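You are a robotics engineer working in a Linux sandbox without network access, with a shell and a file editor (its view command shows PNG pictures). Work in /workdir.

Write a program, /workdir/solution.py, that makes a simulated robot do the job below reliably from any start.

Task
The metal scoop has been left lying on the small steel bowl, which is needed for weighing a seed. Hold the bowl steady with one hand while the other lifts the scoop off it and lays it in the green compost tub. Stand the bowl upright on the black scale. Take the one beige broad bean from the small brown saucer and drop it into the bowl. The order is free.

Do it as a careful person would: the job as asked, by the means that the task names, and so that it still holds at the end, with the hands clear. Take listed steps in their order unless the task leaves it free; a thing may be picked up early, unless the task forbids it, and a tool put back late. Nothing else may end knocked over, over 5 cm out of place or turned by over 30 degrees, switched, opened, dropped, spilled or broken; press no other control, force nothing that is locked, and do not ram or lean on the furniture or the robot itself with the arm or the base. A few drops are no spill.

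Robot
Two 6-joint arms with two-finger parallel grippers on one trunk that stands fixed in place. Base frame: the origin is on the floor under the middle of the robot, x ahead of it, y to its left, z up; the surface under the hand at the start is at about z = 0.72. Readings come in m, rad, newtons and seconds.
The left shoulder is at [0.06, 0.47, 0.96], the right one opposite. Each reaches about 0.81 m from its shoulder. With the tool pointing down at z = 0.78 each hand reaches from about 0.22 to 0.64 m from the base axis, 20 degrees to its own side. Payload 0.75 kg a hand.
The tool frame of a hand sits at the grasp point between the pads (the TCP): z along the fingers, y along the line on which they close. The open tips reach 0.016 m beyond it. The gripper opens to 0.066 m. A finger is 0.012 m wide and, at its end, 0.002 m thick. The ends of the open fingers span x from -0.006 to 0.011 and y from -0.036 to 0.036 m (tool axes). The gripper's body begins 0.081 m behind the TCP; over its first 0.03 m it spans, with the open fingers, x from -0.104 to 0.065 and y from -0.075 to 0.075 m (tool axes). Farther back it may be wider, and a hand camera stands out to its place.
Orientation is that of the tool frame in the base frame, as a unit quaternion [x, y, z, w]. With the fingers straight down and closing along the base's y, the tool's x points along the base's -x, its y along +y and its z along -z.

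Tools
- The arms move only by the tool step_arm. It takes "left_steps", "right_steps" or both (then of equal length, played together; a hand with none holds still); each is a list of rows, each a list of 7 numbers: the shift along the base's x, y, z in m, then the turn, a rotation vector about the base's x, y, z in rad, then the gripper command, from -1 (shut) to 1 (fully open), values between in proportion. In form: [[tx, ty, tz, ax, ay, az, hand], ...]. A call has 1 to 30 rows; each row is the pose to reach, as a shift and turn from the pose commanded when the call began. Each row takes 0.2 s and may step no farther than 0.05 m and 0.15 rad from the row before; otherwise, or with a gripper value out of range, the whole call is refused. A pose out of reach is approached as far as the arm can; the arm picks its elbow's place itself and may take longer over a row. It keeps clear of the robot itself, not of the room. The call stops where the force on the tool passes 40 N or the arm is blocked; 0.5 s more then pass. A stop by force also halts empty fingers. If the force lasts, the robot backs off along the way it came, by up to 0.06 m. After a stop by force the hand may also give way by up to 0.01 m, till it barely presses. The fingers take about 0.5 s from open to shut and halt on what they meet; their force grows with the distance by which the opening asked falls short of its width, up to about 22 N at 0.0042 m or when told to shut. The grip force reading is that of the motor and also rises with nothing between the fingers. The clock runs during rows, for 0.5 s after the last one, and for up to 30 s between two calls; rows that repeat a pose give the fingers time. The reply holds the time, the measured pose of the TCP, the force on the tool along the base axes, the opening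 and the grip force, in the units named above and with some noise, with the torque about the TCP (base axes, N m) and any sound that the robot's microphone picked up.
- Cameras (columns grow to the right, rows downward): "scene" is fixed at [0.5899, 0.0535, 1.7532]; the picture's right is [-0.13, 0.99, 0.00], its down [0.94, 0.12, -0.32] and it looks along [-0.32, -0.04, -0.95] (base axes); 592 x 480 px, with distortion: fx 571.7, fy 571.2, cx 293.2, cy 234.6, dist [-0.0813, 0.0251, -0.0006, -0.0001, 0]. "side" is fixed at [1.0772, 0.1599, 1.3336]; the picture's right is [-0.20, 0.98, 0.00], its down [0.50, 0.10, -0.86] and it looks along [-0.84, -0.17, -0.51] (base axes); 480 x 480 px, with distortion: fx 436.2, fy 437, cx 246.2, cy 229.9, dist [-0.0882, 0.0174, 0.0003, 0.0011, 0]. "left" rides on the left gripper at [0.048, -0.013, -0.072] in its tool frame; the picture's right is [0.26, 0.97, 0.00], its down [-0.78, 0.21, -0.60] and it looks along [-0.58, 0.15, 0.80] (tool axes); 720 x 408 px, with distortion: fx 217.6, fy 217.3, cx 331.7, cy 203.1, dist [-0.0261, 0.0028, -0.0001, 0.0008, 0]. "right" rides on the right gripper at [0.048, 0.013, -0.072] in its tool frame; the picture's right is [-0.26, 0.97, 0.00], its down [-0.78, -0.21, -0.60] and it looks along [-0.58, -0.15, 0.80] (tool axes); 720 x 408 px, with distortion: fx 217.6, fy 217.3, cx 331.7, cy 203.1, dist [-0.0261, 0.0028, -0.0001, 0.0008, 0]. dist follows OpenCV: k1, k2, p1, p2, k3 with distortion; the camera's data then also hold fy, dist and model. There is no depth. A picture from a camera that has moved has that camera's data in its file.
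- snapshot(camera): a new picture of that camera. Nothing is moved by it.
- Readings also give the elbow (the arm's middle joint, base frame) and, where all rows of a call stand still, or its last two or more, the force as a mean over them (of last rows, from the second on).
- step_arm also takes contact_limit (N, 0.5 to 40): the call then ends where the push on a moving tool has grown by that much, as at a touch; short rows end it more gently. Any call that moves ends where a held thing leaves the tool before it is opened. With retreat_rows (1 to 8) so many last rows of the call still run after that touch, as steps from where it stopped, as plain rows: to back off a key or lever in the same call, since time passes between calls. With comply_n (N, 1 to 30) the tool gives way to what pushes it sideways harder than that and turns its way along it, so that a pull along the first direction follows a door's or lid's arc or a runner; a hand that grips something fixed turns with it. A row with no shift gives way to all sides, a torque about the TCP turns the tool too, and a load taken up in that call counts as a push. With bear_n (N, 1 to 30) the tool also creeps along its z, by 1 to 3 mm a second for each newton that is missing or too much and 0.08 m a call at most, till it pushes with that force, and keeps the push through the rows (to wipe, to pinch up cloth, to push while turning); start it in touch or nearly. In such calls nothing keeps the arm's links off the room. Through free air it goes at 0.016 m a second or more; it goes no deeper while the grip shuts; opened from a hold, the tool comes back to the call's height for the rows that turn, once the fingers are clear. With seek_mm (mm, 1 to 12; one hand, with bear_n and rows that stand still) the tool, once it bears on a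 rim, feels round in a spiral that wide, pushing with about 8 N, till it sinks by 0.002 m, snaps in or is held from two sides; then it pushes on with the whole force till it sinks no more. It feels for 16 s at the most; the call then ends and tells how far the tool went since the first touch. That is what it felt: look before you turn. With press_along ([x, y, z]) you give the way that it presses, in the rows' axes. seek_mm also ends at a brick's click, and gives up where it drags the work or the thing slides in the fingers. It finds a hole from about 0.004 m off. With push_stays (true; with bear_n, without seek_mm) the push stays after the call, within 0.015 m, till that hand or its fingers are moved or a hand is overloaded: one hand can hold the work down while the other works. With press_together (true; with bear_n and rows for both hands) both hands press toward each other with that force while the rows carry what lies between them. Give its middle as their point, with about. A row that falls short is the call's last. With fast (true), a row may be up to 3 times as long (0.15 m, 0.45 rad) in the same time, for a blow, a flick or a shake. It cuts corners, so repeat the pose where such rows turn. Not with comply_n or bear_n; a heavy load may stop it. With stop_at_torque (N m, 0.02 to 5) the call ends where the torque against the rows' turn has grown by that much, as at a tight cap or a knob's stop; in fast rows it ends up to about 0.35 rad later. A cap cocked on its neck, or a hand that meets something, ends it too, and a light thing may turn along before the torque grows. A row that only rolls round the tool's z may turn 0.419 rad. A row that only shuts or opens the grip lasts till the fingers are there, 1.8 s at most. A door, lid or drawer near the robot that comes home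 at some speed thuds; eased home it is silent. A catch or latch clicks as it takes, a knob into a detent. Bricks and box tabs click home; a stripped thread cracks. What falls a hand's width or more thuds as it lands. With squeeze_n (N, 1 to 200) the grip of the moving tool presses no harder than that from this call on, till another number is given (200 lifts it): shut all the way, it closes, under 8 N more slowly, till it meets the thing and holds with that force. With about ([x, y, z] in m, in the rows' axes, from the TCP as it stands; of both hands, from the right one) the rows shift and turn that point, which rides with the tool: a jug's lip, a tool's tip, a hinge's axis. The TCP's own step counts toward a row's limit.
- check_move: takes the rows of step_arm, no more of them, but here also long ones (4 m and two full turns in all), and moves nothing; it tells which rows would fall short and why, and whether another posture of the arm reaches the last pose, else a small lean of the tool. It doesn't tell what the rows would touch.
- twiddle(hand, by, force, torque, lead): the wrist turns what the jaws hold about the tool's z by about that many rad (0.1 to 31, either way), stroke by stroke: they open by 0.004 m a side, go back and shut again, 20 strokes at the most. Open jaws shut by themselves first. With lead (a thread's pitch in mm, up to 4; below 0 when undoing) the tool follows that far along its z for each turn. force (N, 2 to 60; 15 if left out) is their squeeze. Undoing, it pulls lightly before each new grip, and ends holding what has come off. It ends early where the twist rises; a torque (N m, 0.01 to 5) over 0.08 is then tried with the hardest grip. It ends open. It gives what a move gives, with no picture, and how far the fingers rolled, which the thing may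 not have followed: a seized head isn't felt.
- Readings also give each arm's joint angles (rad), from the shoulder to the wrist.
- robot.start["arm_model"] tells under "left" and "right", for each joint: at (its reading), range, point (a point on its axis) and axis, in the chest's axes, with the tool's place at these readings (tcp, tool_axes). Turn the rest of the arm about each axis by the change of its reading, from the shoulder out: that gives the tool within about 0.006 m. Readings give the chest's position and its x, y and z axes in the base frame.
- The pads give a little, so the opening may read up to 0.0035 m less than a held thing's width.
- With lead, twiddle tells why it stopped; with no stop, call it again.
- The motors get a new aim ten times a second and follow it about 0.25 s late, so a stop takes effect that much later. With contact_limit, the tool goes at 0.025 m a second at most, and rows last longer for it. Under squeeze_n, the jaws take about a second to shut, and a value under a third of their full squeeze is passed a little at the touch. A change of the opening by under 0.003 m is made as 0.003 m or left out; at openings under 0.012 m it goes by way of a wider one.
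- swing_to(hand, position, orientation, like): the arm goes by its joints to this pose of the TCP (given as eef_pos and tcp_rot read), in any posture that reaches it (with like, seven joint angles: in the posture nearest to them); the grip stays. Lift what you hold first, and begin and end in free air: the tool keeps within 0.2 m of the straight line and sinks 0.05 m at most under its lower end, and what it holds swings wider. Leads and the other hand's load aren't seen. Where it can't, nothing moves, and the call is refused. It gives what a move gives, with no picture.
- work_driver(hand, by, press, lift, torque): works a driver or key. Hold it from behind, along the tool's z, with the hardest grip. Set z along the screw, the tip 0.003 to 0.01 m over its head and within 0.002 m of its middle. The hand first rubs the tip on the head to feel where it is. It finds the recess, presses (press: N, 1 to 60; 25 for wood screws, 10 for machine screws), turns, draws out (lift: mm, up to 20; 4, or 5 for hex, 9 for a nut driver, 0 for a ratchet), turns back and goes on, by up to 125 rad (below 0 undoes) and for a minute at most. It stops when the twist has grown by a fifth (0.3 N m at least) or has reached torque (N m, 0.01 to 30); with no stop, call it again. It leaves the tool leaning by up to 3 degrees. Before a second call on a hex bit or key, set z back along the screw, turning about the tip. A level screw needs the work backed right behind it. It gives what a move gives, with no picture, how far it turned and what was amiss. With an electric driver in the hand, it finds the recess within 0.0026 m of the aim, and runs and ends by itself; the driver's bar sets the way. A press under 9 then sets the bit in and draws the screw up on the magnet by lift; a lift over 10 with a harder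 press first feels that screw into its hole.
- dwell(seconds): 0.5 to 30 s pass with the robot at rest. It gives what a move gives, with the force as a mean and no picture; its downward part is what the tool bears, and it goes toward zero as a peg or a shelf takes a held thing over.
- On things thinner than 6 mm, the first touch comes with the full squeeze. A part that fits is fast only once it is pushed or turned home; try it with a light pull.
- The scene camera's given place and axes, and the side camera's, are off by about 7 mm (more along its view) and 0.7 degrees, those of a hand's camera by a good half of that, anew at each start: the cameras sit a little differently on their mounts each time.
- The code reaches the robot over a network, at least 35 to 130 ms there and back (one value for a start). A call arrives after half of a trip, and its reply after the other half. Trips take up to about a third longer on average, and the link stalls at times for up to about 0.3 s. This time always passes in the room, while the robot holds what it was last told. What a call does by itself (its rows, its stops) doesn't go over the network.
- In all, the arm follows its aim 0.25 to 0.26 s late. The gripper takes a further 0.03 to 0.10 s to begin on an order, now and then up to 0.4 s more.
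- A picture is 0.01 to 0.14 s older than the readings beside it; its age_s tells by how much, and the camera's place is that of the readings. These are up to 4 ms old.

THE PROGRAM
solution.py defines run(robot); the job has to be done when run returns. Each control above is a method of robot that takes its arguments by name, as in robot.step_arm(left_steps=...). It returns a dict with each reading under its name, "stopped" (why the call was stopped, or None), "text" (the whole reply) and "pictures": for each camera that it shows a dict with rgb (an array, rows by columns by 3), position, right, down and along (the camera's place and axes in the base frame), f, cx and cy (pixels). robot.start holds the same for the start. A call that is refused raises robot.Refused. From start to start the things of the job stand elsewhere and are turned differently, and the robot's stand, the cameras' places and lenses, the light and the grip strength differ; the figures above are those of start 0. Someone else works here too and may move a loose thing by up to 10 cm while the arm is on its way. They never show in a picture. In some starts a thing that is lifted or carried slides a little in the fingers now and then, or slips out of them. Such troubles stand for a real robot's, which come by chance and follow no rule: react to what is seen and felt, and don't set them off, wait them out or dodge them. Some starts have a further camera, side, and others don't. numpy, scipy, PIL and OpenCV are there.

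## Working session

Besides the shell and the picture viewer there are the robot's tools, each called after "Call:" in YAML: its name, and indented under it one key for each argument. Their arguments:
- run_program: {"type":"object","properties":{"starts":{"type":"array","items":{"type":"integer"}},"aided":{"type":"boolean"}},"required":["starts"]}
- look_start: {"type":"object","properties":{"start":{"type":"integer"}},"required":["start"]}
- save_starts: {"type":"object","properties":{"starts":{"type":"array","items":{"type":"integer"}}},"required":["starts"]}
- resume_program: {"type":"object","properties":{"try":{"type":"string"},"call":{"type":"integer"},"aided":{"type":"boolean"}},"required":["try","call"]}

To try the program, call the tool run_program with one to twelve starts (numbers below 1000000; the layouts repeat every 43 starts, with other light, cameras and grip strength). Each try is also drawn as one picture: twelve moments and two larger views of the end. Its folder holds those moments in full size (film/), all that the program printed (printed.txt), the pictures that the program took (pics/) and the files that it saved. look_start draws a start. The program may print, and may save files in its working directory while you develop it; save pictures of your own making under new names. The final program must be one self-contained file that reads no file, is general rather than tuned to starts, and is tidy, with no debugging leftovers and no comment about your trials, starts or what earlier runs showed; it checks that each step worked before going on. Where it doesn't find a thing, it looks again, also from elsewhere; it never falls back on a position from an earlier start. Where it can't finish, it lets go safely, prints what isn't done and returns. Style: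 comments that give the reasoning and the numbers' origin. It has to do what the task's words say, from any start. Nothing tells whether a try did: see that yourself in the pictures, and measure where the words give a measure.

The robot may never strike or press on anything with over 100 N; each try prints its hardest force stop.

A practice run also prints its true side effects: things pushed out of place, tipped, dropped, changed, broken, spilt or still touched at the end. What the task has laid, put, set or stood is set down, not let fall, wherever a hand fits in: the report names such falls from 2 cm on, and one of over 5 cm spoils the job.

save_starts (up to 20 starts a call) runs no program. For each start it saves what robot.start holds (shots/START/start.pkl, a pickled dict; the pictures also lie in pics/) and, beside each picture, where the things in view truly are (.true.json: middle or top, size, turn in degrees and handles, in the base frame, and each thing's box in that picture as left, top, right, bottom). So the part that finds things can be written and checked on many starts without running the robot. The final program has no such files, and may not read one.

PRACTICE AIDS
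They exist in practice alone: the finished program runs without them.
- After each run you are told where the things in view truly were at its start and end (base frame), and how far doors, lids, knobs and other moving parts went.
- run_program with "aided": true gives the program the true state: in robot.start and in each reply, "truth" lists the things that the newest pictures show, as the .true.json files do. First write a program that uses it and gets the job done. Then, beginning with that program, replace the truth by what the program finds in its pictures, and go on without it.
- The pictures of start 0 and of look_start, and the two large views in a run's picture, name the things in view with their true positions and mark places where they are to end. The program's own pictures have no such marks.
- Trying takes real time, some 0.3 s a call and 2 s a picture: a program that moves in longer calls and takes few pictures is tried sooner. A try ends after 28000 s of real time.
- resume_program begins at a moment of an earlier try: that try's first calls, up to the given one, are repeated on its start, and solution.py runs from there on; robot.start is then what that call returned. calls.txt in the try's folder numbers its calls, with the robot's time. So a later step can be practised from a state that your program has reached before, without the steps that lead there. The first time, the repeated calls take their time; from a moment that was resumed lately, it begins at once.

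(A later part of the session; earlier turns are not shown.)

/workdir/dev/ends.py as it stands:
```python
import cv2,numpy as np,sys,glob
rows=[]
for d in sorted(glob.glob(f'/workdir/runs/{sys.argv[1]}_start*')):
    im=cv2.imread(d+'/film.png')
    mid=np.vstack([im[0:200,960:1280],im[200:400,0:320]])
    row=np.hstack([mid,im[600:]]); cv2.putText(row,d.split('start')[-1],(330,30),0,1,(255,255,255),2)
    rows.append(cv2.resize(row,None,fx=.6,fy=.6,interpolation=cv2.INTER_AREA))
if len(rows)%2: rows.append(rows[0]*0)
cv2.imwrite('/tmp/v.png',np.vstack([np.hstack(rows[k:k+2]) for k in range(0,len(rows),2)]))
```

```bash
cd /workdir && cp final.py final_044.py && rm -rf src_044 && cp -r src src_044 && python dev/ends.py 044 && cp /tmp/v.png /tmp/v044.png
```

```text
(no output)
```

View /workdir/runs/044_start9082/film.png

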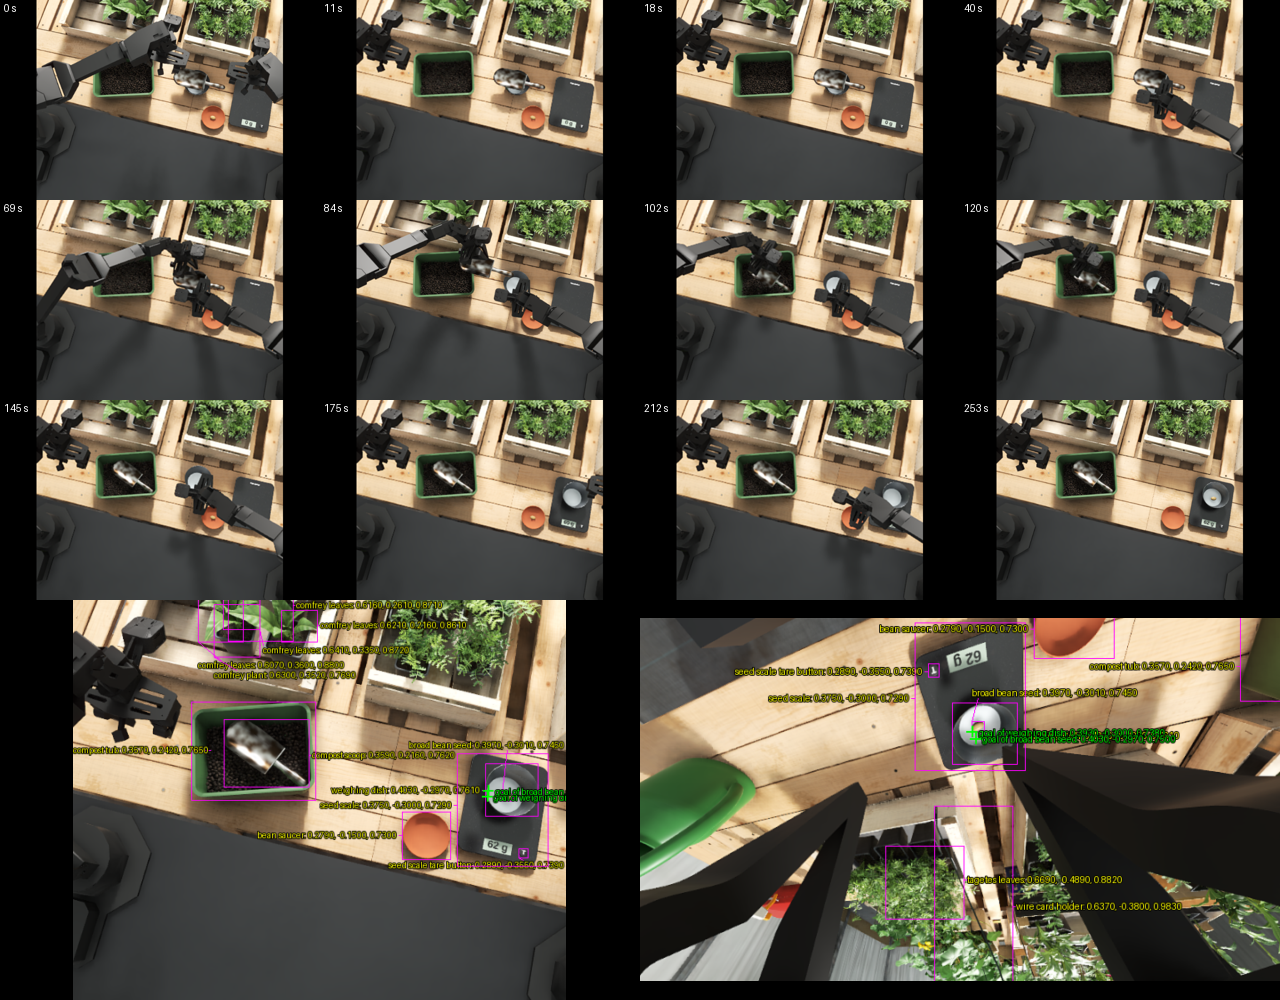

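Call:
run_program:
  starts: [9086,9087,9088,9089,9090,9091,9092,9093]

```text
start 9086: the program ran to its end; ended at 270 s after 152 calls; force stops 0; side effects: none; picture: runs/045_start9086/film.png
truly, at the start (base frame, m): weighing dish middle [0.455, -0.05, 0.743], turned -90.0 degrees; compost scoop middle [0.455, -0.059, 0.778], turned -89.0 degrees; compost tub middle [0.359, 0.289, 0.765], turned 178.0 degrees; seed scale pan top [0.443, -0.3, 0.738], turned -90.0 degrees; broad bean seed middle [0.33, -0.15, 0.727], turned -90.0 degrees; seed scale middle [0.425, -0.3, 0.729], turned -90.0 degrees; seed scale tare button middle [0.339, -0.355, 0.739], slid to -0.0 (shut 0.0, open 0.002); bean saucer middle [0.33, -0.15, 0.73], turned -90.0 degrees; wire card holder middle [0.687, -0.38, 0.983], turned -90.0 degrees; tansy leaves middle [0.715, -0.191, 0.844], turned to 0.1 degrees (shut 0.0, open 75.0); tansy leaves middle [0.674, -0.07, 0.842], turned to 0.3 degrees (shut 0.0, open 75.0); tansy leaves middle [0.716, -0.139, 0.831], turned to 0.0 degrees (shut 0.0, open 75.0); tansy leaves middle [0.69, -0.018, 0.844], turned to -0.0 degrees (shut 0.0, open 75.0); tansy plant middle [0.718, -0.169, 0.766], turned -86.0 degrees; tagetes leaves middle [0.719, -0.489, 0.882], turned to 0.1 degrees (shut 0.0, open 75.0); tansy plant middle [0.688, -0.043, 0.766], turned -93.0 degrees
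truly, at the end (base frame, m): weighing dish middle [0.45, -0.298, 0.761], turned -135.0 degrees; compost scoop middle [0.365, 0.283, 0.761], turned -156.0 degrees; compost tub middle [0.359, 0.289, 0.765], turned 178.0 degrees; seed scale pan top [0.443, -0.3, 0.738], turned -90.0 degrees; broad bean seed middle [0.448, -0.303, 0.745], turned -76.0 degrees; seed scale tare button middle [0.339, -0.355, 0.739], slid to -0.0 (shut 0.0, open 0.002); seed scale middle [0.425, -0.3, 0.729], turned -90.0 degrees; bean saucer middle [0.336, -0.151, 0.73], turned -90.0 degrees; comfrey leaves middle [0.657, 0.36, 0.88], turned to 0.6 degrees (shut 0.0, open 75.0); wire card holder middle [0.687, -0.38, 0.983], turned -90.0 degrees; comfrey leaves middle [0.666, 0.261, 0.871], turned to 0.2 degrees (shut 0.0, open 75.0); comfrey leaves middle [0.691, 0.335, 0.872], turned to -0.3 degrees (shut 0.0, open 75.0); comfrey leaves middle [0.671, 0.216, 0.861], turned to 0.0 degrees (shut 0.0, open 75.0)
truly, parts that move: seed scale tare button slides from 0 (shut) to 2 (open) mm: -0 at the start, -0 to -0 on the way, -0 at the end; tansy leaves turns from 0 (shut) to 75 (open) degrees: 0.1 at the start, 0 to 0.1 on the way, 0 at the end; tansy leaves turns from 0 (shut) to 75 (open) degrees: 0.3 at the start, -0 to 0.3 on the way, -0 at the end; tagetes leaves turns from 0 (shut) to 75 (open) degrees: 0.1 at the start, 0.1 to 0.1 on the way, 0.1 at the end; comfrey leaves turns from 0 (shut) to 75 (open) degrees: 0.6 at the start, -0.3 to 0.6 on the way, -0.3 at the end; comfrey leaves turns from 0 (shut) to 75 (open) degrees: 0.2 at the start, 0 to 0.2 on the way, 0 at the end; comfrey leaves turns from 0 (shut) to 75 (open) degrees: 0 at the start, 0 to 0.6 on the way, 0.6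 at the end; tansy leaves turns from 0 (shut) to 75 (open) degrees: 0.3 at the start, 0.3 to 0.3 on the way, 0.3 at the end
Done.

start 9087: the program ran to its end; ended at 258 s after 148 calls; force stops 0; side effects: none; picture: runs/045_start9087/film.png
truly, at the start (base frame, m): weighing dish middle [0.405, -0.05, 0.743], turned -90.0 degrees; compost scoop middle [0.405, -0.06, 0.778], turned -89.0 degrees; compost tub middle [0.3, 0.224, 0.765], turned -91.0 degrees; seed scale pan top [0.393, -0.3, 0.738], turned -90.0 degrees; broad bean seed middle [0.28, -0.15, 0.727], turned -90.0 degrees; seed scale middle [0.375, -0.3, 0.729], turned -90.0 degrees; bean saucer middle [0.28, -0.15, 0.73], turned -90.0 degrees; seed scale tare button middle [0.289, -0.355, 0.739], slid to -0.0 (shut 0.0, open 0.002); wire card holder middle [0.637, -0.38, 0.983], turned -90.0 degrees; tansy leaves middle [0.624, -0.07, 0.842], turned to 0.3 degrees (shut 0.0, open 75.0); tansy leaves middle [0.665, -0.191, 0.844], turned to 0.1 degrees (shut 0.0, open 75.0); tansy leaves middle [0.666, -0.139, 0.831], turned to 0.0 degrees (shut 0.0, open 75.0); tansy leaves middle [0.64, -0.018, 0.844], turned to -0.0 degrees (shut 0.0, open 75.0); tansy plant middle [0.668, -0.169, 0.766], turned -86.0 degrees; tansy plant middle [0.638, -0.043, 0.766], turned -93.0 degrees; tansy leaves middle [0.751, -0.13, 0.873], turned to 0.4 degrees (shut 0.0, open 75.0)
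truly, at the end (base frame, m): weighing dish middle [0.396, -0.297, 0.761], turned -132.0 degrees; compost scoop middle [0.308, 0.233, 0.763], turned -121.0 degrees; compost tub middle [0.3, 0.224, 0.765], turned -91.0 degrees; seed scale pan top [0.393, -0.3, 0.738], turned -90.0 degrees; broad bean seed middle [0.391, -0.3, 0.745], turned -80.0 degrees; seed scale tare button middle [0.289, -0.355, 0.739], slid to -0.0 (shut 0.0, open 0.002); seed scale middle [0.375, -0.3, 0.729], turned -90.0 degrees; wire card holder middle [0.637, -0.38, 0.983], turned -90.0 degrees; comfrey leaves middle [0.607, 0.36, 0.88], turned to 0.6 degrees (shut 0.0, open 75.0); bean saucer middle [0.284, -0.148, 0.73], turned -90.0 degrees; comfrey leaves middle [0.616, 0.261, 0.871], turned to 0.2 degrees (shut 0.0, open 75.0); comfrey leaves middle [0.641, 0.335, 0.872], turned to -0.3 degrees (shut 0.0, open 75.0); comfrey leaves middle [0.621, 0.216, 0.861], turned to 0.0 degrees (shut 0.0, open 75.0); tagetes leaves middle [0.669, -0.489, 0.882], turned to 0.1 degrees (shut 0.0, open 75.0); comfrey plant middle [0.63, 0.352, 0.769], turned -87.0 degrees; tansy leaves middle [0.665, -0.191, 0.844], turned to 0.1 degrees (shut 0.0, open 75.0)
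truly, parts that move: seed scale tare button slides from 0 (shut) to 2 (open) mm: -0 at the start, -0 to -0 on the way, -0 at the end; tansy leaves turns from 0 (shut) to 75 (open) degrees: 0.3 at the start, -0 to 0.3 on the way, 0.3 at the end; tansy leaves turns from 0 (shut) to 75 (open) degrees: 0.1 at the start, 0 to 0.1 on the way, 0 at the end; tansy leaves turns from 0 (shut) to 75 (open) degrees: 0.4 at the start, 0.4 to 0.4 on the way, 0.4 at the end; comfrey leaves turns from 0 (shut) to 75 (open) degrees: 0.6 at the start, -0.3 to 0.6 on the way, -0.3 at the end; comfrey leaves turns from 0 (shut) to 75 (open) degrees: 0.2 at the start, 0 to 0.2 on the way, 0 at the end; tagetes leaves turns from 0 (shut) to 75 (open) degrees: 0.1 at the start, 0.1 to 0.1 on the way, 0.1 at the end; comfrey leaves turns from 0 (shut) to 75 (open) degrees: 0.6 at the start, 0 to 0.6 on the way, 0.6 at the end
Done.

start 9088: the program ran to its end; ended at 252 s after 151 calls; force stops 0; side effects: none; picture: runs/045_start9088/film.png
truly, at the start (base frame, m): weighing dish middle [0.455, 0.05, 0.743], turned -90.0 degrees; compost scoop middle [0.455, 0.04, 0.778], turned -89.0 degrees; compost tub middle [0.372, 0.404, 0.765], turned -151.0 degrees; seed scale pan top [0.443, -0.2, 0.738], turned -90.0 degrees; broad bean seed middle [0.33, -0.05, 0.727], turned -90.0 degrees; bean saucer middle [0.33, -0.05, 0.73], turned -90.0 degrees; seed scale middle [0.425, -0.2, 0.729], turned -90.0 degrees; seed scale tare button middle [0.339, -0.255, 0.739], slid to -0.0 (shut 0.0, open 0.002); comfrey leaves middle [0.671, 0.316, 0.861], turned to 0.0 degrees (shut 0.0, open 75.0); comfrey leaves middle [0.666, 0.361, 0.871], turned to 0.2 degrees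 (shut 0.0, open 75.0); wire card holder middle [0.687, -0.28, 0.983], turned -90.0 degrees; tansy leaves middle [0.675, 0.03, 0.842], turned to 0.3 degrees (shut 0.0, open 75.0); tansy leaves middle [0.69, 0.082, 0.844], turned to -0.0 degrees (shut 0.0, open 75.0); tansy leaves middle [0.715, -0.091, 0.844], turned to 0.1 degrees (shut 0.0, open 75.0); comfrey leaves middle [0.657, 0.46, 0.88], turned to 0.6 degrees (shut 0.0, open 75.0); tansy leaves middle [0.716, -0.039, 0.831], turned to 0.0 degrees (shut 0.0, open 75.0)
truly, at the end (base frame, m): weighing dish middle [0.444, -0.2, 0.761], turned -139.0 degrees; compost scoop middle [0.374, 0.407, 0.762], turned -127.0 degrees; compost tub middle [0.372, 0.404, 0.765], turned -151.0 degrees; seed scale pan top [0.443, -0.2, 0.738], turned -90.0 degrees; broad bean seed middle [0.44, -0.208, 0.745], turned -96.0 degrees; seed scale tare button middle [0.339, -0.255, 0.739], slid to -0.0 (shut 0.0, open 0.002); seed scale middle [0.425, -0.2, 0.729], turned -90.0 degrees; comfrey leaves middle [0.666, 0.361, 0.871], turned to 0.2 degrees (shut 0.0, open 75.0); comfrey leaves middle [0.657, 0.46, 0.88], turned to 0.6 degrees (shut 0.0, open 75.0); comfrey leaves middle [0.671, 0.316, 0.861], turned to 0.0 degrees (shut 0.0, open 75.0); wire card holder middle [0.687, -0.28, 0.983], turned -90.0 degrees; comfrey leaves middle [0.691, 0.435, 0.872], turned to -0.3 degrees (shut 0.0, open 75.0); bean saucer middle [0.336, -0.048, 0.73], turned -90.0 degrees
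truly, parts that move: seed scale tare button slides from 0 (shut) to 2 (open) mm: -0 at the start, -0 to -0 on the way, -0 at the end; comfrey leaves turns from 0 (shut) to 75 (open) degrees: 0 at the start, 0 to 0.2 on the way, 0 at the end; tansy leaves turns from 0 (shut) to 75 (open) degrees: 0.3 at the start, -0 to 0.3 on the way, -0 at the end; tansy leaves turns from 0 (shut) to 75 (open) degrees: 0.1 at the start, 0 to 0.1 on the way, 0 at the end; comfrey leaves turns from 0 (shut) to 75 (open) degrees: 0.6 at the start, -0.3 to 0.6 on the way, -0.3 at the end; tagetes leaves turns from 0 (shut) to 75 (open) degrees: 0.1 at the start, 0.1 to 0.1 on the way, 0.1 at the end; comfrey leaves turns from 0 (shut) to 75 (open) degrees: 0 at the start, 0 to 0 on the way, 0 at the end; tansy leaves turns from 0 (shut) to 75 (open) degrees: 0.3 at the start, 0.3 to 0.3 on the way, 0.3 at the end
Done.

start 9089: the program ran to its end; ended at 268 s after 146 calls; force stops 0; side effects: none; picture: runs/045_start9089/film.png
truly, at the start (base frame, m): weighing dish middle [0.455, 0.0, 0.743], turned -90.0 degrees; compost scoop middle [0.455, -0.009, 0.778], turned -89.0 degrees; compost tub middle [0.371, 0.253, 0.765], turned -86.0 degrees; seed scale pan top [0.443, -0.25, 0.738], turned -90.0 degrees; broad bean seed middle [0.33, -0.1, 0.727], turned -90.0 degrees; bean saucer middle [0.33, -0.1, 0.73], turned -90.0 degrees; seed scale middle [0.425, -0.25, 0.729], turned -90.0 degrees; seed scale tare button middle [0.339, -0.305, 0.739], slid to -0.0 (shut 0.0, open 0.002); comfrey leaves middle [0.671, 0.266, 0.861], turned to 0.0 degrees (shut 0.0, open 75.0); tansy leaves middle [0.675, -0.02, 0.842], turned to 0.3 degrees (shut 0.0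, open 75.0); comfrey leaves middle [0.666, 0.311, 0.871], turned to 0.2 degrees (shut 0.0, open 75.0); wire card holder middle [0.687, -0.33, 0.983], turned -90.0 degrees; tansy leaves middle [0.69, 0.033, 0.844], turned to -0.0 degrees (shut 0.0, open 75.0); tansy leaves middle [0.715, -0.141, 0.844], turned to 0.1 degrees (shut 0.0, open 75.0)
truly, at the end (base frame, m): weighing dish middle [0.446, -0.251, 0.761], turned -142.0 degrees; compost scoop middle [0.355, 0.258, 0.762], turned -113.0 degrees; compost tub middle [0.371, 0.253, 0.765], turned -86.0 degrees; seed scale pan top [0.443, -0.25, 0.738], turned -90.0 degrees; broad bean seed middle [0.447, -0.257, 0.745], turned -93.0 degrees; seed scale tare button middle [0.339, -0.305, 0.739], slid to -0.0 (shut 0.0, open 0.002); seed scale middle [0.425, -0.25, 0.729], turned -90.0 degrees; bean saucer middle [0.335, -0.098, 0.73], turned -90.0 degrees; comfrey leaves middle [0.657, 0.41, 0.88], turned to 0.6 degrees (shut 0.0, open 75.0); wire card holder middle [0.687, -0.33, 0.983], turned -90.0 degrees; comfrey leaves middle [0.666, 0.311, 0.871], turned to 0.2 degrees (shut 0.0, open 75.0); comfrey leaves middle [0.671, 0.266, 0.861], turned to 0.0 degrees (shut 0.0, open 75.0); comfrey leaves middle [0.691, 0.386, 0.872], turned to -0.3 degrees (shut 0.0, open 75.0)
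truly, parts that move: seed scale tare button slides from 0 (shut) to 2 (open) mm: -0 at the start, -0 to -0 on the way, -0 at the end; comfrey leaves turns from 0 (shut) to 75 (open) degrees: 0 at the start, 0 to 0.2 on the way, 0 at the end; tansy leaves turns from 0 (shut) to 75 (open) degrees: 0.3 at the start, -0 to 0.3 on the way, -0 at the end; tansy leaves turns from 0 (shut) to 75 (open) degrees: 0.1 at the start, 0 to 0.1 on the way, 0 at the end; comfrey leaves turns from 0 (shut) to 75 (open) degrees: 0.6 at the start, -0.3 to 0.6 on the way, -0.3 at the end; tagetes leaves turns from 0 (shut) to 75 (open) degrees: 0.1 at the start, 0.1 to 0.1 on the way, 0.1 at the end; comfrey leaves turns from 0 (shut) to 75 (open) degrees: 0 at the start, 0 to 0.6 on the way, 0.6 at the end; tansy leaves turns from 0 (shut) to 75 (open) degrees: 0.3 at the start, 0.3 to 0.3 on the way, 0.3 at the end
Done.

start 9090: the program ran to its end; ended at 261 s after 149 calls; force stops 0; side effects: none; picture: runs/045_start9090/film.png
truly, at the start (base frame, m): weighing dish middle [0.455, 0.05, 0.743], turned -90.0 degrees; compost scoop middle [0.455, 0.041, 0.778], turned -89.0 degrees; compost tub middle [0.347, 0.379, 0.765], turned -101.0 degrees; seed scale pan top [0.443, -0.2, 0.738], turned -90.0 degrees; broad bean seed middle [0.33, -0.05, 0.727], turned -90.0 degrees; bean saucer middle [0.33, -0.05, 0.73], turned -90.0 degrees; seed scale middle [0.425, -0.2, 0.729], turned -90.0 degrees; seed scale tare button middle [0.339, -0.255, 0.739], slid to -0.0 (shut 0.0, open 0.002); tansy leaves middle [0.675, 0.03, 0.842], turned to 0.3 degrees (shut 0.0, open 75.0); tansy leaves middle [0.715, -0.091, 0.844], turned to 0.1 degrees (shut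 0.0, open 75.0); tansy leaves middle [0.716, -0.038, 0.831], turned to 0.0 degrees (shut 0.0, open 75.0); tansy leaves middle [0.69, 0.083, 0.844], turned to -0.0 degrees (shut 0.0, open 75.0); wire card holder middle [0.687, -0.28, 0.983], turned -90.0 degrees; comfrey leaves middle [0.671, 0.316, 0.861], turned to 0.0 degrees (shut 0.0, open 75.0); comfrey leaves middle [0.666, 0.361, 0.871], turned to 0.2 degrees (shut 0.0, open 75.0); tansy plant middle [0.688, 0.058, 0.766], turned -93.0 degrees
truly, at the end (base frame, m): weighing dish middle [0.448, -0.197, 0.761], turned -133.0 degrees; compost scoop middle [0.337, 0.372, 0.762], turned -137.0 degrees; compost tub middle [0.347, 0.379, 0.765], turned -101.0 degrees; seed scale pan top [0.443, -0.2, 0.738], turned -90.0 degrees; broad bean seed middle [0.447, -0.202, 0.745], turned -97.0 degrees; seed scale tare button middle [0.339, -0.255, 0.739], slid to -0.0 (shut 0.0, open 0.002); seed scale middle [0.425, -0.2, 0.729], turned -90.0 degrees; comfrey leaves middle [0.666, 0.361, 0.871], turned to 0.2 degrees (shut 0.0, open 75.0); comfrey leaves middle [0.657, 0.46, 0.88], turned to 0.6 degrees (shut 0.0, open 75.0); wire card holder middle [0.687, -0.28, 0.983], turned -90.0 degrees; comfrey leaves middle [0.671, 0.316, 0.861], turned to 0.0 degrees (shut 0.0, open 75.0); comfrey leaves middle [0.691, 0.436, 0.872], turned to -0.3 degrees (shut 0.0, open 75.0); bean saucer middle [0.336, -0.048, 0.73], turned -90.0 degrees
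truly, parts that move: seed scale tare button slides from 0 (shut) to 2 (open) mm: -0 at the start, -0 to -0 on the way, -0 at the end; tansy leaves turns from 0 (shut) to 75 (open) degrees: 0.3 at the start, -0 to 0.3 on the way, -0 at the end; tansy leaves turns from 0 (shut) to 75 (open) degrees: 0.1 at the start, 0 to 0.1 on the way, 0 at the end; comfrey leaves turns from 0 (shut) to 75 (open) degrees: 0 at the start, 0 to 0.2 on the way, 0 at the end; comfrey leaves turns from 0 (shut) to 75 (open) degrees: 0.6 at the start, -0.3 to 0.6 on the way, -0.3 at the end; tagetes leaves turns from 0 (shut) to 75 (open) degrees: 0.1 at the start, 0.1 to 0.1 on the way, 0.1 at the end; comfrey leaves turns from 0 (shut) to 75 (open) degrees: 0 at the start, 0 to 0 on the way, 0 at the end; tansy leaves turns from 0 (shut) to 75 (open) degrees: 0.3 at the start, 0.3 to 0.3 on the way, 0.3 at the end
Done.

start 9091: the program ran to its end; ended at 257 s after 148 calls; force stops 0; side effects: none; picture: runs/045_start9091/film.png
truly, at the start (base frame, m): weighing dish middle [0.405, 0.05, 0.743], turned -90.0 degrees; compost scoop middle [0.405, 0.04, 0.778], turned -89.0 degrees; compost tub middle [0.327, 0.302, 0.765], turned 2.0 degrees; seed scale pan top [0.393, -0.2, 0.738], turned -90.0 degrees; broad bean seed middle [0.28, -0.05, 0.727], turned -90.0 degrees; comfrey leaves middle [0.621, 0.316, 0.861], turned to 0.0 degrees (shut 0.0, open 75.0); comfrey leaves middle [0.616, 0.361, 0.871], turned to 0.2 degrees (shut 0.0, open 75.0); tansy leaves middle [0.64, 0.082, 0.844], turned to -0.0 degrees (shut 0.0, open 75.0); seed scale middle [0.375, -0.2, 0.729], turned -90.0 degrees; bean saucer middle [0.28, -0.05, 0.73], turned -90.0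 degrees; tansy leaves middle [0.625, 0.03, 0.842], turned to 0.3 degrees (shut 0.0, open 75.0); seed scale tare button middle [0.289, -0.255, 0.739], slid to -0.0 (shut 0.0, open 0.002); wire card holder middle [0.637, -0.28, 0.983], turned -90.0 degrees; comfrey plant middle [0.622, 0.334, 0.769], turned -93.0 degrees; tansy plant middle [0.638, 0.057, 0.766], turned -93.0 degrees; comfrey leaves middle [0.607, 0.46, 0.88], turned to 0.6 degrees (shut 0.0, open 75.0)
truly, at the end (base frame, m): weighing dish middle [0.398, -0.197, 0.761], turned -138.0 degrees; compost scoop middle [0.321, 0.292, 0.762], turned -148.0 degrees; compost tub middle [0.327, 0.302, 0.765], turned 2.0 degrees; seed scale pan top [0.393, -0.2, 0.738], turned -90.0 degrees; broad bean seed middle [0.397, -0.2, 0.745], turned -86.0 degrees; seed scale tare button middle [0.289, -0.255, 0.739], slid to -0.0 (shut 0.0, open 0.002); seed scale middle [0.375, -0.2, 0.729], turned -90.0 degrees; wire card holder middle [0.637, -0.28, 0.983], turned -90.0 degrees; comfrey leaves middle [0.616, 0.361, 0.871], turned to 0.2 degrees (shut 0.0, open 75.0); comfrey leaves middle [0.607, 0.46, 0.88], turned to 0.6 degrees (shut 0.0, open 75.0); comfrey leaves middle [0.621, 0.316, 0.861], turned to 0.0 degrees (shut 0.0, open 75.0); comfrey leaves middle [0.641, 0.435, 0.872], turned to -0.3 degrees (shut 0.0, open 75.0); tagetes leaves middle [0.669, -0.389, 0.882], turned to 0.1 degrees (shut 0.0, open 75.0); tagetes leaves middle [0.664, -0.486, 0.88], turned to -0.0 degrees (shut 0.0, open 75.0); comfrey plant middle [0.622, 0.334, 0.769], turned -93.0 degrees; bean saucer middle [0.278, -0.048, 0.73], turned -90.0 degrees
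truly, parts that move: comfrey leaves turns from 0 (shut) to 75 (open) degrees: 0 at the start, 0 to 0.2 on the way, 0 at the end; tansy leaves turns from 0 (shut) to 75 (open) degrees: -0 at the start, -0 to 0.3 on the way, 0.3 at the end; seed scale tare button slides from 0 (shut) to 2 (open) mm: -0 at the start, -0 to -0 on the way, -0 at the end; comfrey leaves turns from 0 (shut) to 75 (open) degrees: 0.6 at the start, -0.3 to 0.6 on the way, -0.3 at the end; tansy leaves turns from 0 (shut) to 75 (open) degrees: 0.1 at the start, 0 to 0.1 on the way, 0 at the end; tagetes leaves turns from 0 (shut) to 75 (open) degrees: 0.1 at the start, 0.1 to 0.1 on the way, 0.1 at the end; tagetes leaves turns from 0 (shut) to 75 (open) degrees: -0 at the start, -0 to -0 on the way, -0 at the end; tagetes leaves turns from 0 (shut) to 75 (open) degrees: 0.1 at the start, 0.1 to 0.1 on the way, 0.1 at the end
Done.

start 9092: the program ran to its end; ended at 253 s after 144 calls; force stops 0; side effects: none; picture: runs/045_start9092/film.png
truly, at the start (base frame, m): weighing dish middle [0.455, 0.05, 0.743], turned -90.0 degrees; compost scoop middle [0.455, 0.041, 0.778], turned -89.0 degrees; compost tub middle [0.383, 0.385, 0.765], turned -56.0 degrees; seed scale pan top [0.443, -0.2, 0.738], turned -90.0 degrees; broad bean seed middle [0.33, -0.05, 0.727], turned -90.0 degrees; bean saucer middle [0.33, -0.05, 0.73], turned -90.0 degrees; comfrey leaves middle [0.671, 0.316, 0.861], turned to 0.0 degrees (shut 0.0, open 75.0); comfrey leaves middle [0.666, 0.361, 0.871], turned to 0.2 degrees (shut 0.0, open 75.0); seed scale tare button middle [0.339, -0.255, 0.739], slid to -0.0 (shut 0.0, open 0.002); tansy leaves middle [0.69, 0.083, 0.844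], turned to -0.0 degrees (shut 0.0, open 75.0); seed scale middle [0.425, -0.2, 0.729], turned -90.0 degrees; tansy leaves middle [0.675, 0.03, 0.842], turned to 0.3 degrees (shut 0.0, open 75.0); comfrey plant middle [0.672, 0.334, 0.769], turned -93.0 degrees; comfrey leaves middle [0.657, 0.46, 0.88], turned to 0.6 degrees (shut 0.0, open 75.0); comfrey leaves middle [0.691, 0.436, 0.872], turned to -0.3 degrees (shut 0.0, open 75.0); tansy plant middle [0.688, 0.058, 0.766], turned -93.0 degrees
truly, at the end (base frame, m): weighing dish middle [0.444, -0.201, 0.761], turned -140.0 degrees; compost scoop middle [0.375, 0.375, 0.762], turned -93.0 degrees; compost tub middle [0.383, 0.385, 0.765], turned -56.0 degrees; seed scale pan top [0.443, -0.2, 0.738], turned -90.0 degrees; broad bean seed middle [0.445, -0.205, 0.745], turned -81.0 degrees; seed scale tare button middle [0.339, -0.255, 0.739], slid to -0.0 (shut 0.0, open 0.002); seed scale middle [0.425, -0.2, 0.729], turned -90.0 degrees; comfrey leaves middle [0.666, 0.361, 0.871], turned to 0.2 degrees (shut 0.0, open 75.0); comfrey leaves middle [0.657, 0.46, 0.88], turned to 0.6 degrees (shut 0.0, open 75.0); wire card holder middle [0.687, -0.28, 0.983], turned -90.0 degrees; comfrey leaves middle [0.671, 0.316, 0.861], turned to 0.0 degrees (shut 0.0, open 75.0); comfrey leaves middle [0.691, 0.436, 0.872], turned to -0.3 degrees (shut 0.0, open 75.0); bean saucer middle [0.327, -0.049, 0.73], turned -90.0 degrees
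truly, parts that move: comfrey leaves turns from 0 (shut) to 75 (open) degrees: 0 at the start, 0 to 0.2 on the way, 0 at the end; seed scale tare button slides from 0 (shut) to 2 (open) mm: -0 at the start, -0 to -0 on the way, -0 at the end; tansy leaves turns from 0 (shut) to 75 (open) degrees: -0 at the start, -0 to 0.3 on the way, -0 at the end; comfrey leaves turns from 0 (shut) to 75 (open) degrees: 0.6 at the start, -0.3 to 0.6 on the way, -0.3 at the end; tansy leaves turns from 0 (shut) to 75 (open) degrees: 0.1 at the start, 0 to 0.1 on the way, 0 at the end; tagetes leaves turns from 0 (shut) to 75 (open) degrees: 0.1 at the start, 0.1 to 0.1 on the way, 0.1 at the end; comfrey leaves turns from 0 (shut) to 75 (open) degrees: 0 at the start, 0 to 0.2 on the way, 0.2 at the end; tansy leaves turns from 0 (shut) to 75 (open) degrees: 0.3 at the start, 0.3 to 0.3 on the way, 0.3 at the end
Done.

start 9093: the program ran to its end; ended at 272 s after 163 calls; force stops 0; side effects: none; picture: runs/045_start9093/film.png
truly, at the start (base frame, m): weighing dish middle [0.355, -0.001, 0.743], turned -90.0 degrees; compost scoop middle [0.355, -0.01, 0.778], turned -89.0 degrees; compost tub middle [0.262, 0.31, 0.77], turned -8.0 degrees; seed scale pan top [0.343, -0.25, 0.738], turned -90.0 degrees; broad bean seed middle [0.23, -0.1, 0.727], turned -90.0 degrees; seed scale tare button middle [0.239, -0.305, 0.739], slid to -0.0 (shut 0.0, open 0.002); seed scale middle [0.325, -0.25, 0.729], turned -90.0 degrees; comfrey leaves middle [0.557, 0.41, 0.88], turned to 0.6 degrees (shut 0.0, open 75.0); comfrey leaves middle [0.566, 0.311, 0.871], turned to 0.2 degrees (shut 0.0, open 75.0); withered leaf middle [0.258, 0.823, 0.729],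 turned 50.0 degrees; comfrey leaves middle [0.591, 0.385, 0.872], turned to -0.3 degrees (shut 0.0, open 75.0); bean saucer middle [0.23, -0.1, 0.73], turned -90.0 degrees; comfrey plant middle [0.58, 0.401, 0.769], turned -87.0 degrees; tagetes leaves middle [0.615, -0.536, 0.88], turned to -0.0 degrees (shut 0.0, open 75.0); tagetes leaves middle [0.619, -0.44, 0.882], turned to 0.1 degrees (shut 0.0, open 75.0); comfrey leaves middle [0.571, 0.266, 0.861], turned to 0.0 degrees (shut 0.0, open 75.0)
truly, at the end (base frame, m): weighing dish middle [0.35, -0.248, 0.761], turned -139.0 degrees; compost scoop middle [0.269, 0.307, 0.764], turned -45.0 degrees; compost tub middle [0.267, 0.302, 0.767], turned -13.0 degrees; seed scale pan top [0.343, -0.25, 0.738], turned -90.0 degrees; broad bean seed middle [0.359, -0.252, 0.745], turned -82.0 degrees; seed scale tare button middle [0.239, -0.305, 0.739], slid to -0.0 (shut 0.0, open 0.002); wire card holder middle [0.587, -0.331, 0.983], turned -90.0 degrees; comfrey leaves middle [0.557, 0.41, 0.88], turned to 0.6 degrees (shut 0.0, open 75.0); seed scale middle [0.325, -0.25, 0.729], turned -90.0 degrees; comfrey leaves middle [0.566, 0.311, 0.871], turned to 0.2 degrees (shut 0.0, open 75.0); comfrey leaves middle [0.571, 0.266, 0.861], turned to 0.0 degrees (shut 0.0, open 75.0); comfrey leaves middle [0.591, 0.385, 0.872], turned to -0.3 degrees (shut 0.0, open 75.0); tagetes leaves middle [0.619, -0.44, 0.882], turned to 0.1 degrees (shut 0.0, open 75.0); comfrey plant middle [0.572, 0.284, 0.769], turned -93.0 degrees; tagetes leaves middle [0.615, -0.536, 0.88], turned to -0.0 degrees (shut 0.0, open 75.0); bean saucer middle [0.247, -0.097, 0.73], turned -92.0 degrees
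truly, parts that move: seed scale tare button slides from 0 (shut) to 2 (open) mm: -0 at the start, -0 to -0 on the way, -0 at the end; comfrey leaves turns from 0 (shut) to 75 (open) degrees: 0.6 at the start, -0.3 to 0.6 on the way, -0.3 at the end; comfrey leaves turns from 0 (shut) to 75 (open) degrees: 0.2 at the start, 0 to 0.2 on the way, 0 at the end; tagetes leaves turns from 0 (shut) to 75 (open) degrees: -0 at the start, -0 to -0 on the way, -0 at the end; tagetes leaves turns from 0 (shut) to 75 (open) degrees: 0.1 at the start, 0.1 to 0.1 on the way, 0.1 at the end; tansy leaves turns from 0 (shut) to 75 (open) degrees: 0.1 at the start, 0.1 to 0.3 on the way, 0.1 at the end; tagetes leaves turns from 0 (shut) to 75 (open) degrees: 0.1 at the start, 0.1 to 0.1 on the way, 0.1 at the end; tansy leaves turns from 0 (shut) to 75 (open) degrees: 0.3 at the start, -0 to 0.3 on the way, 0.3 at the end
Done.
```

```bash
cd /workdir && python dev/ends.py 045 && cp /tmp/v.png /tmp/v045.png && md5sum solution.py final_044.py && grep -nE "open\(|pickle|truth|import |start [0-9]|trial|TODO|debug" solution.py; python -m pyflakes solution.py 2>&1 | head
```

```text
67c007d4bdb074e54eb07410e253cb17  solution.py
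67c007d4bdb074e54eb07410e253cb17  final_044.py
14:from functools import cached_property
16:import cv2
17:import numpy as np
18:from scipy.spatial.transform import Rotation
python3.13: No module named pyflakes
```

View /tmp/v044.png

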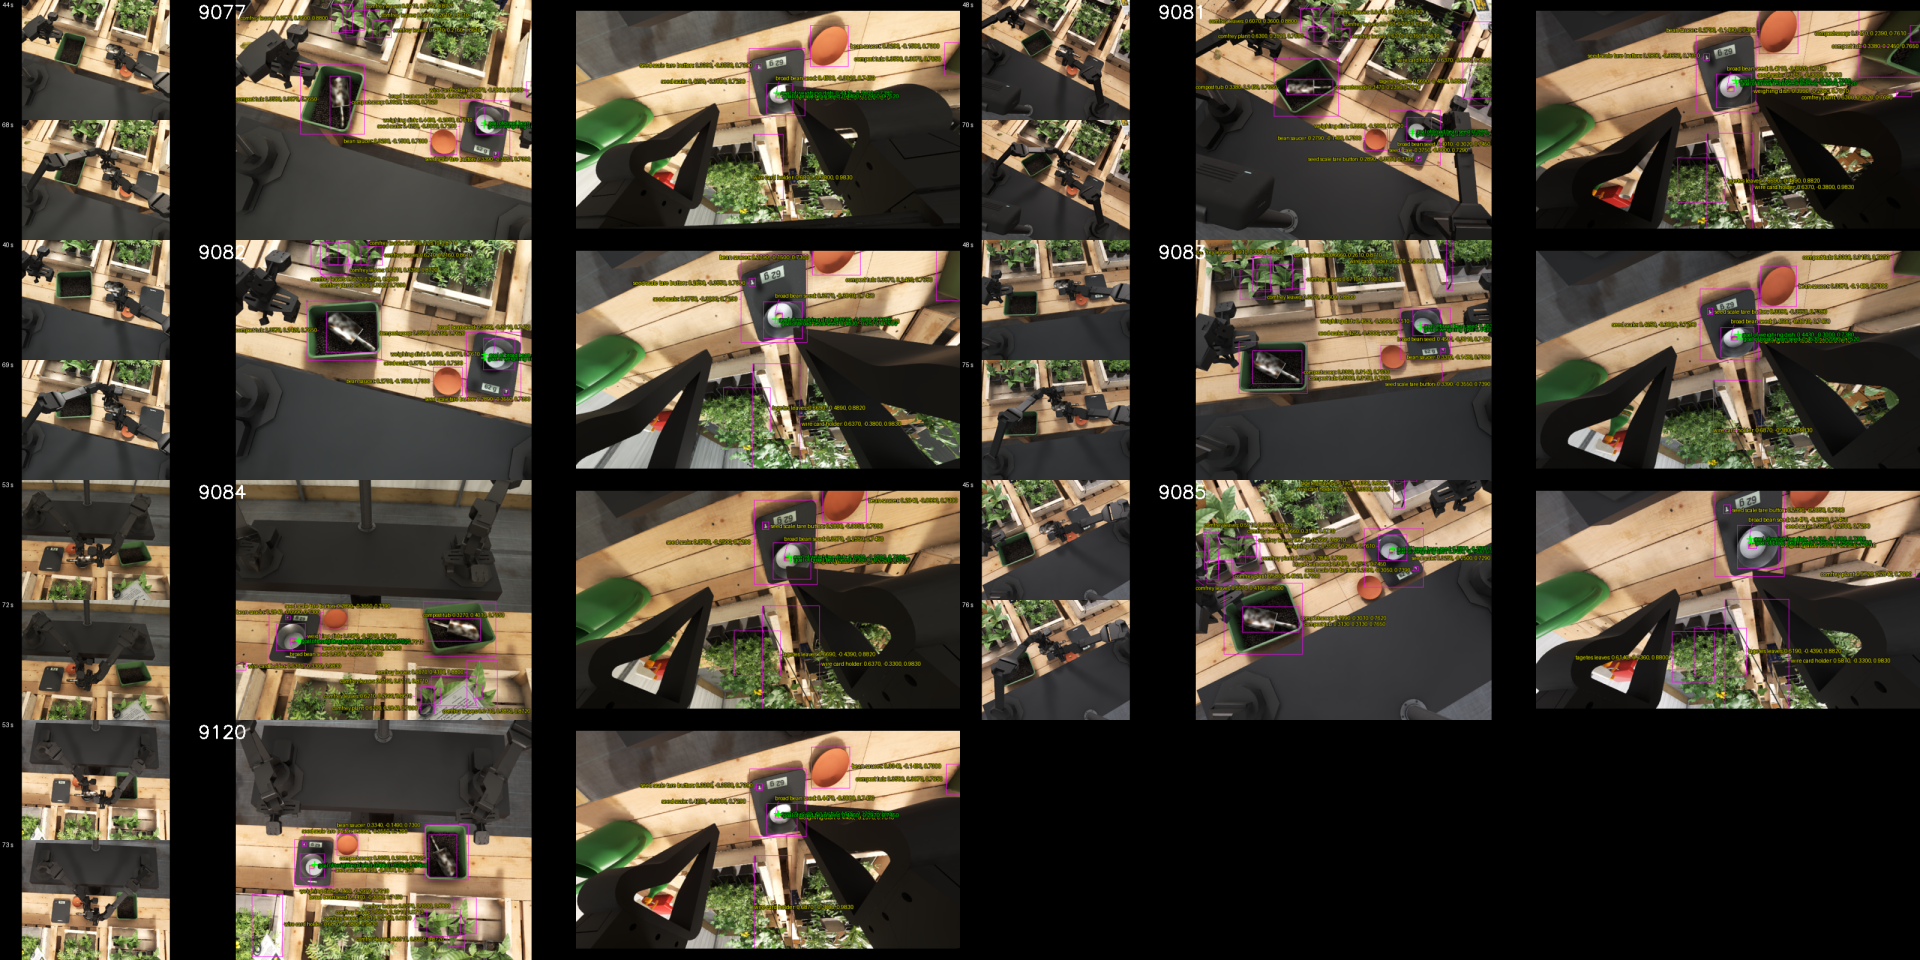

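View /tmp/v045.png

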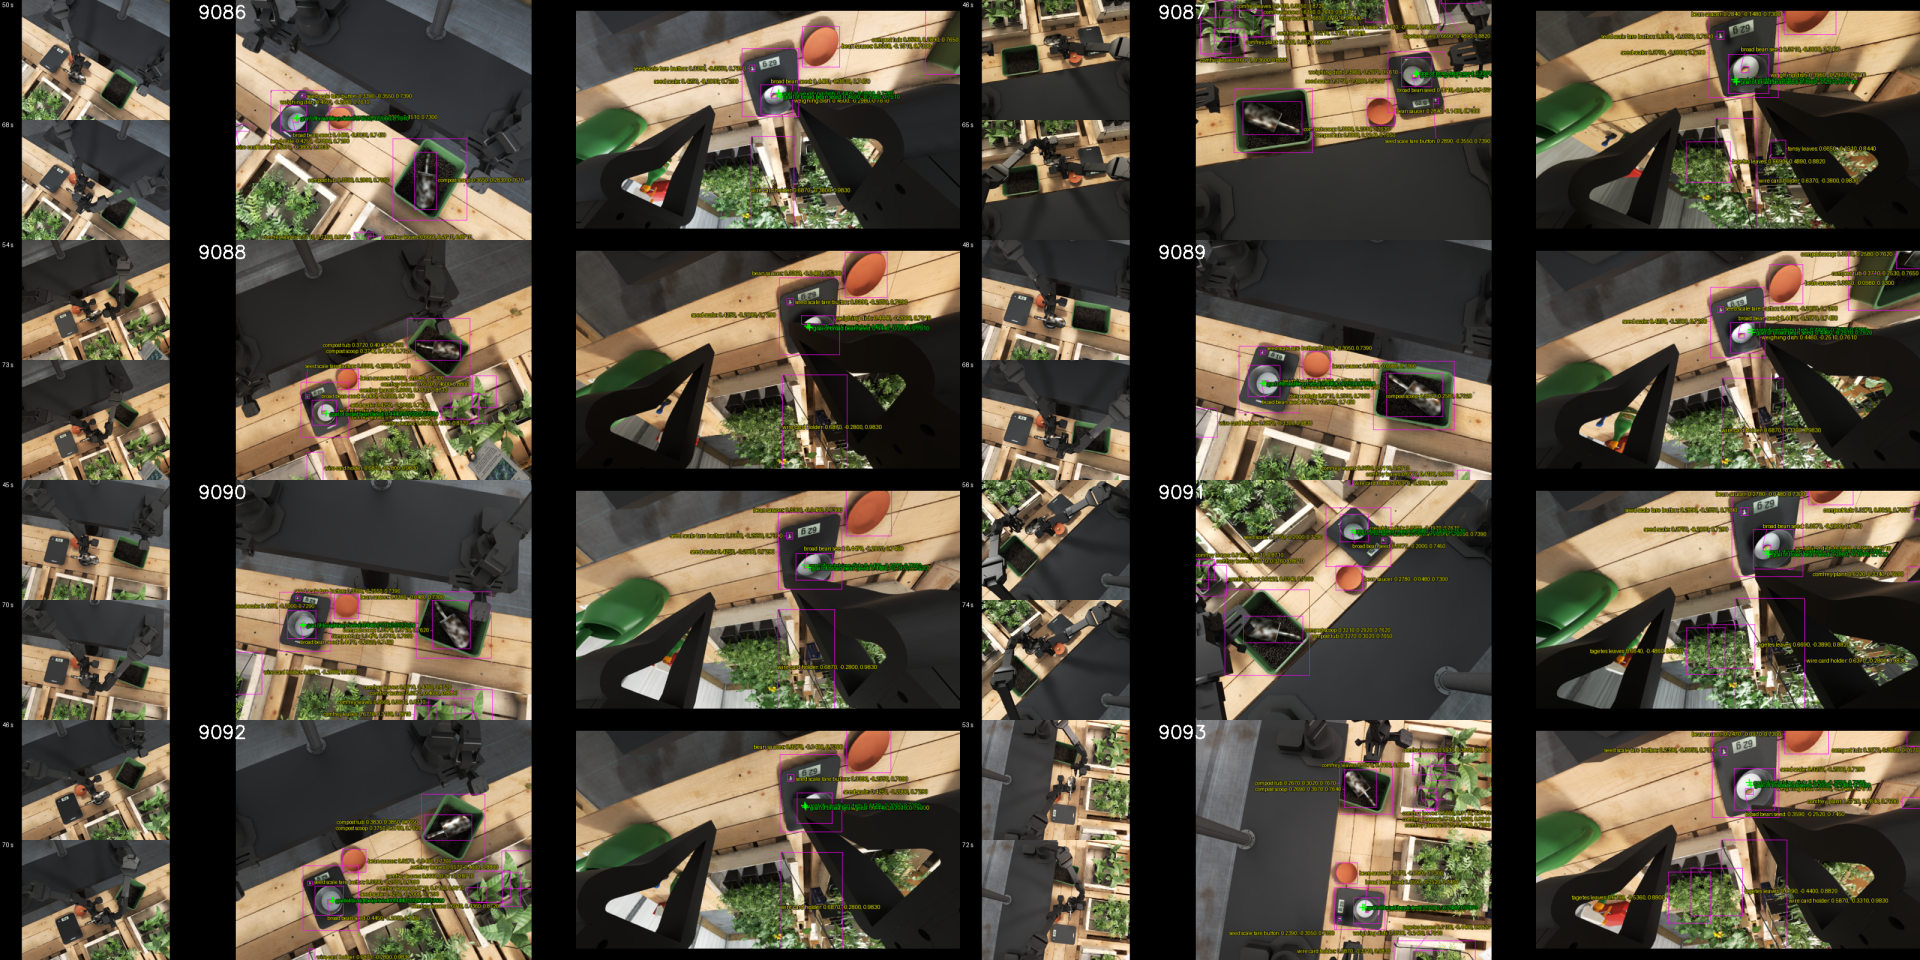

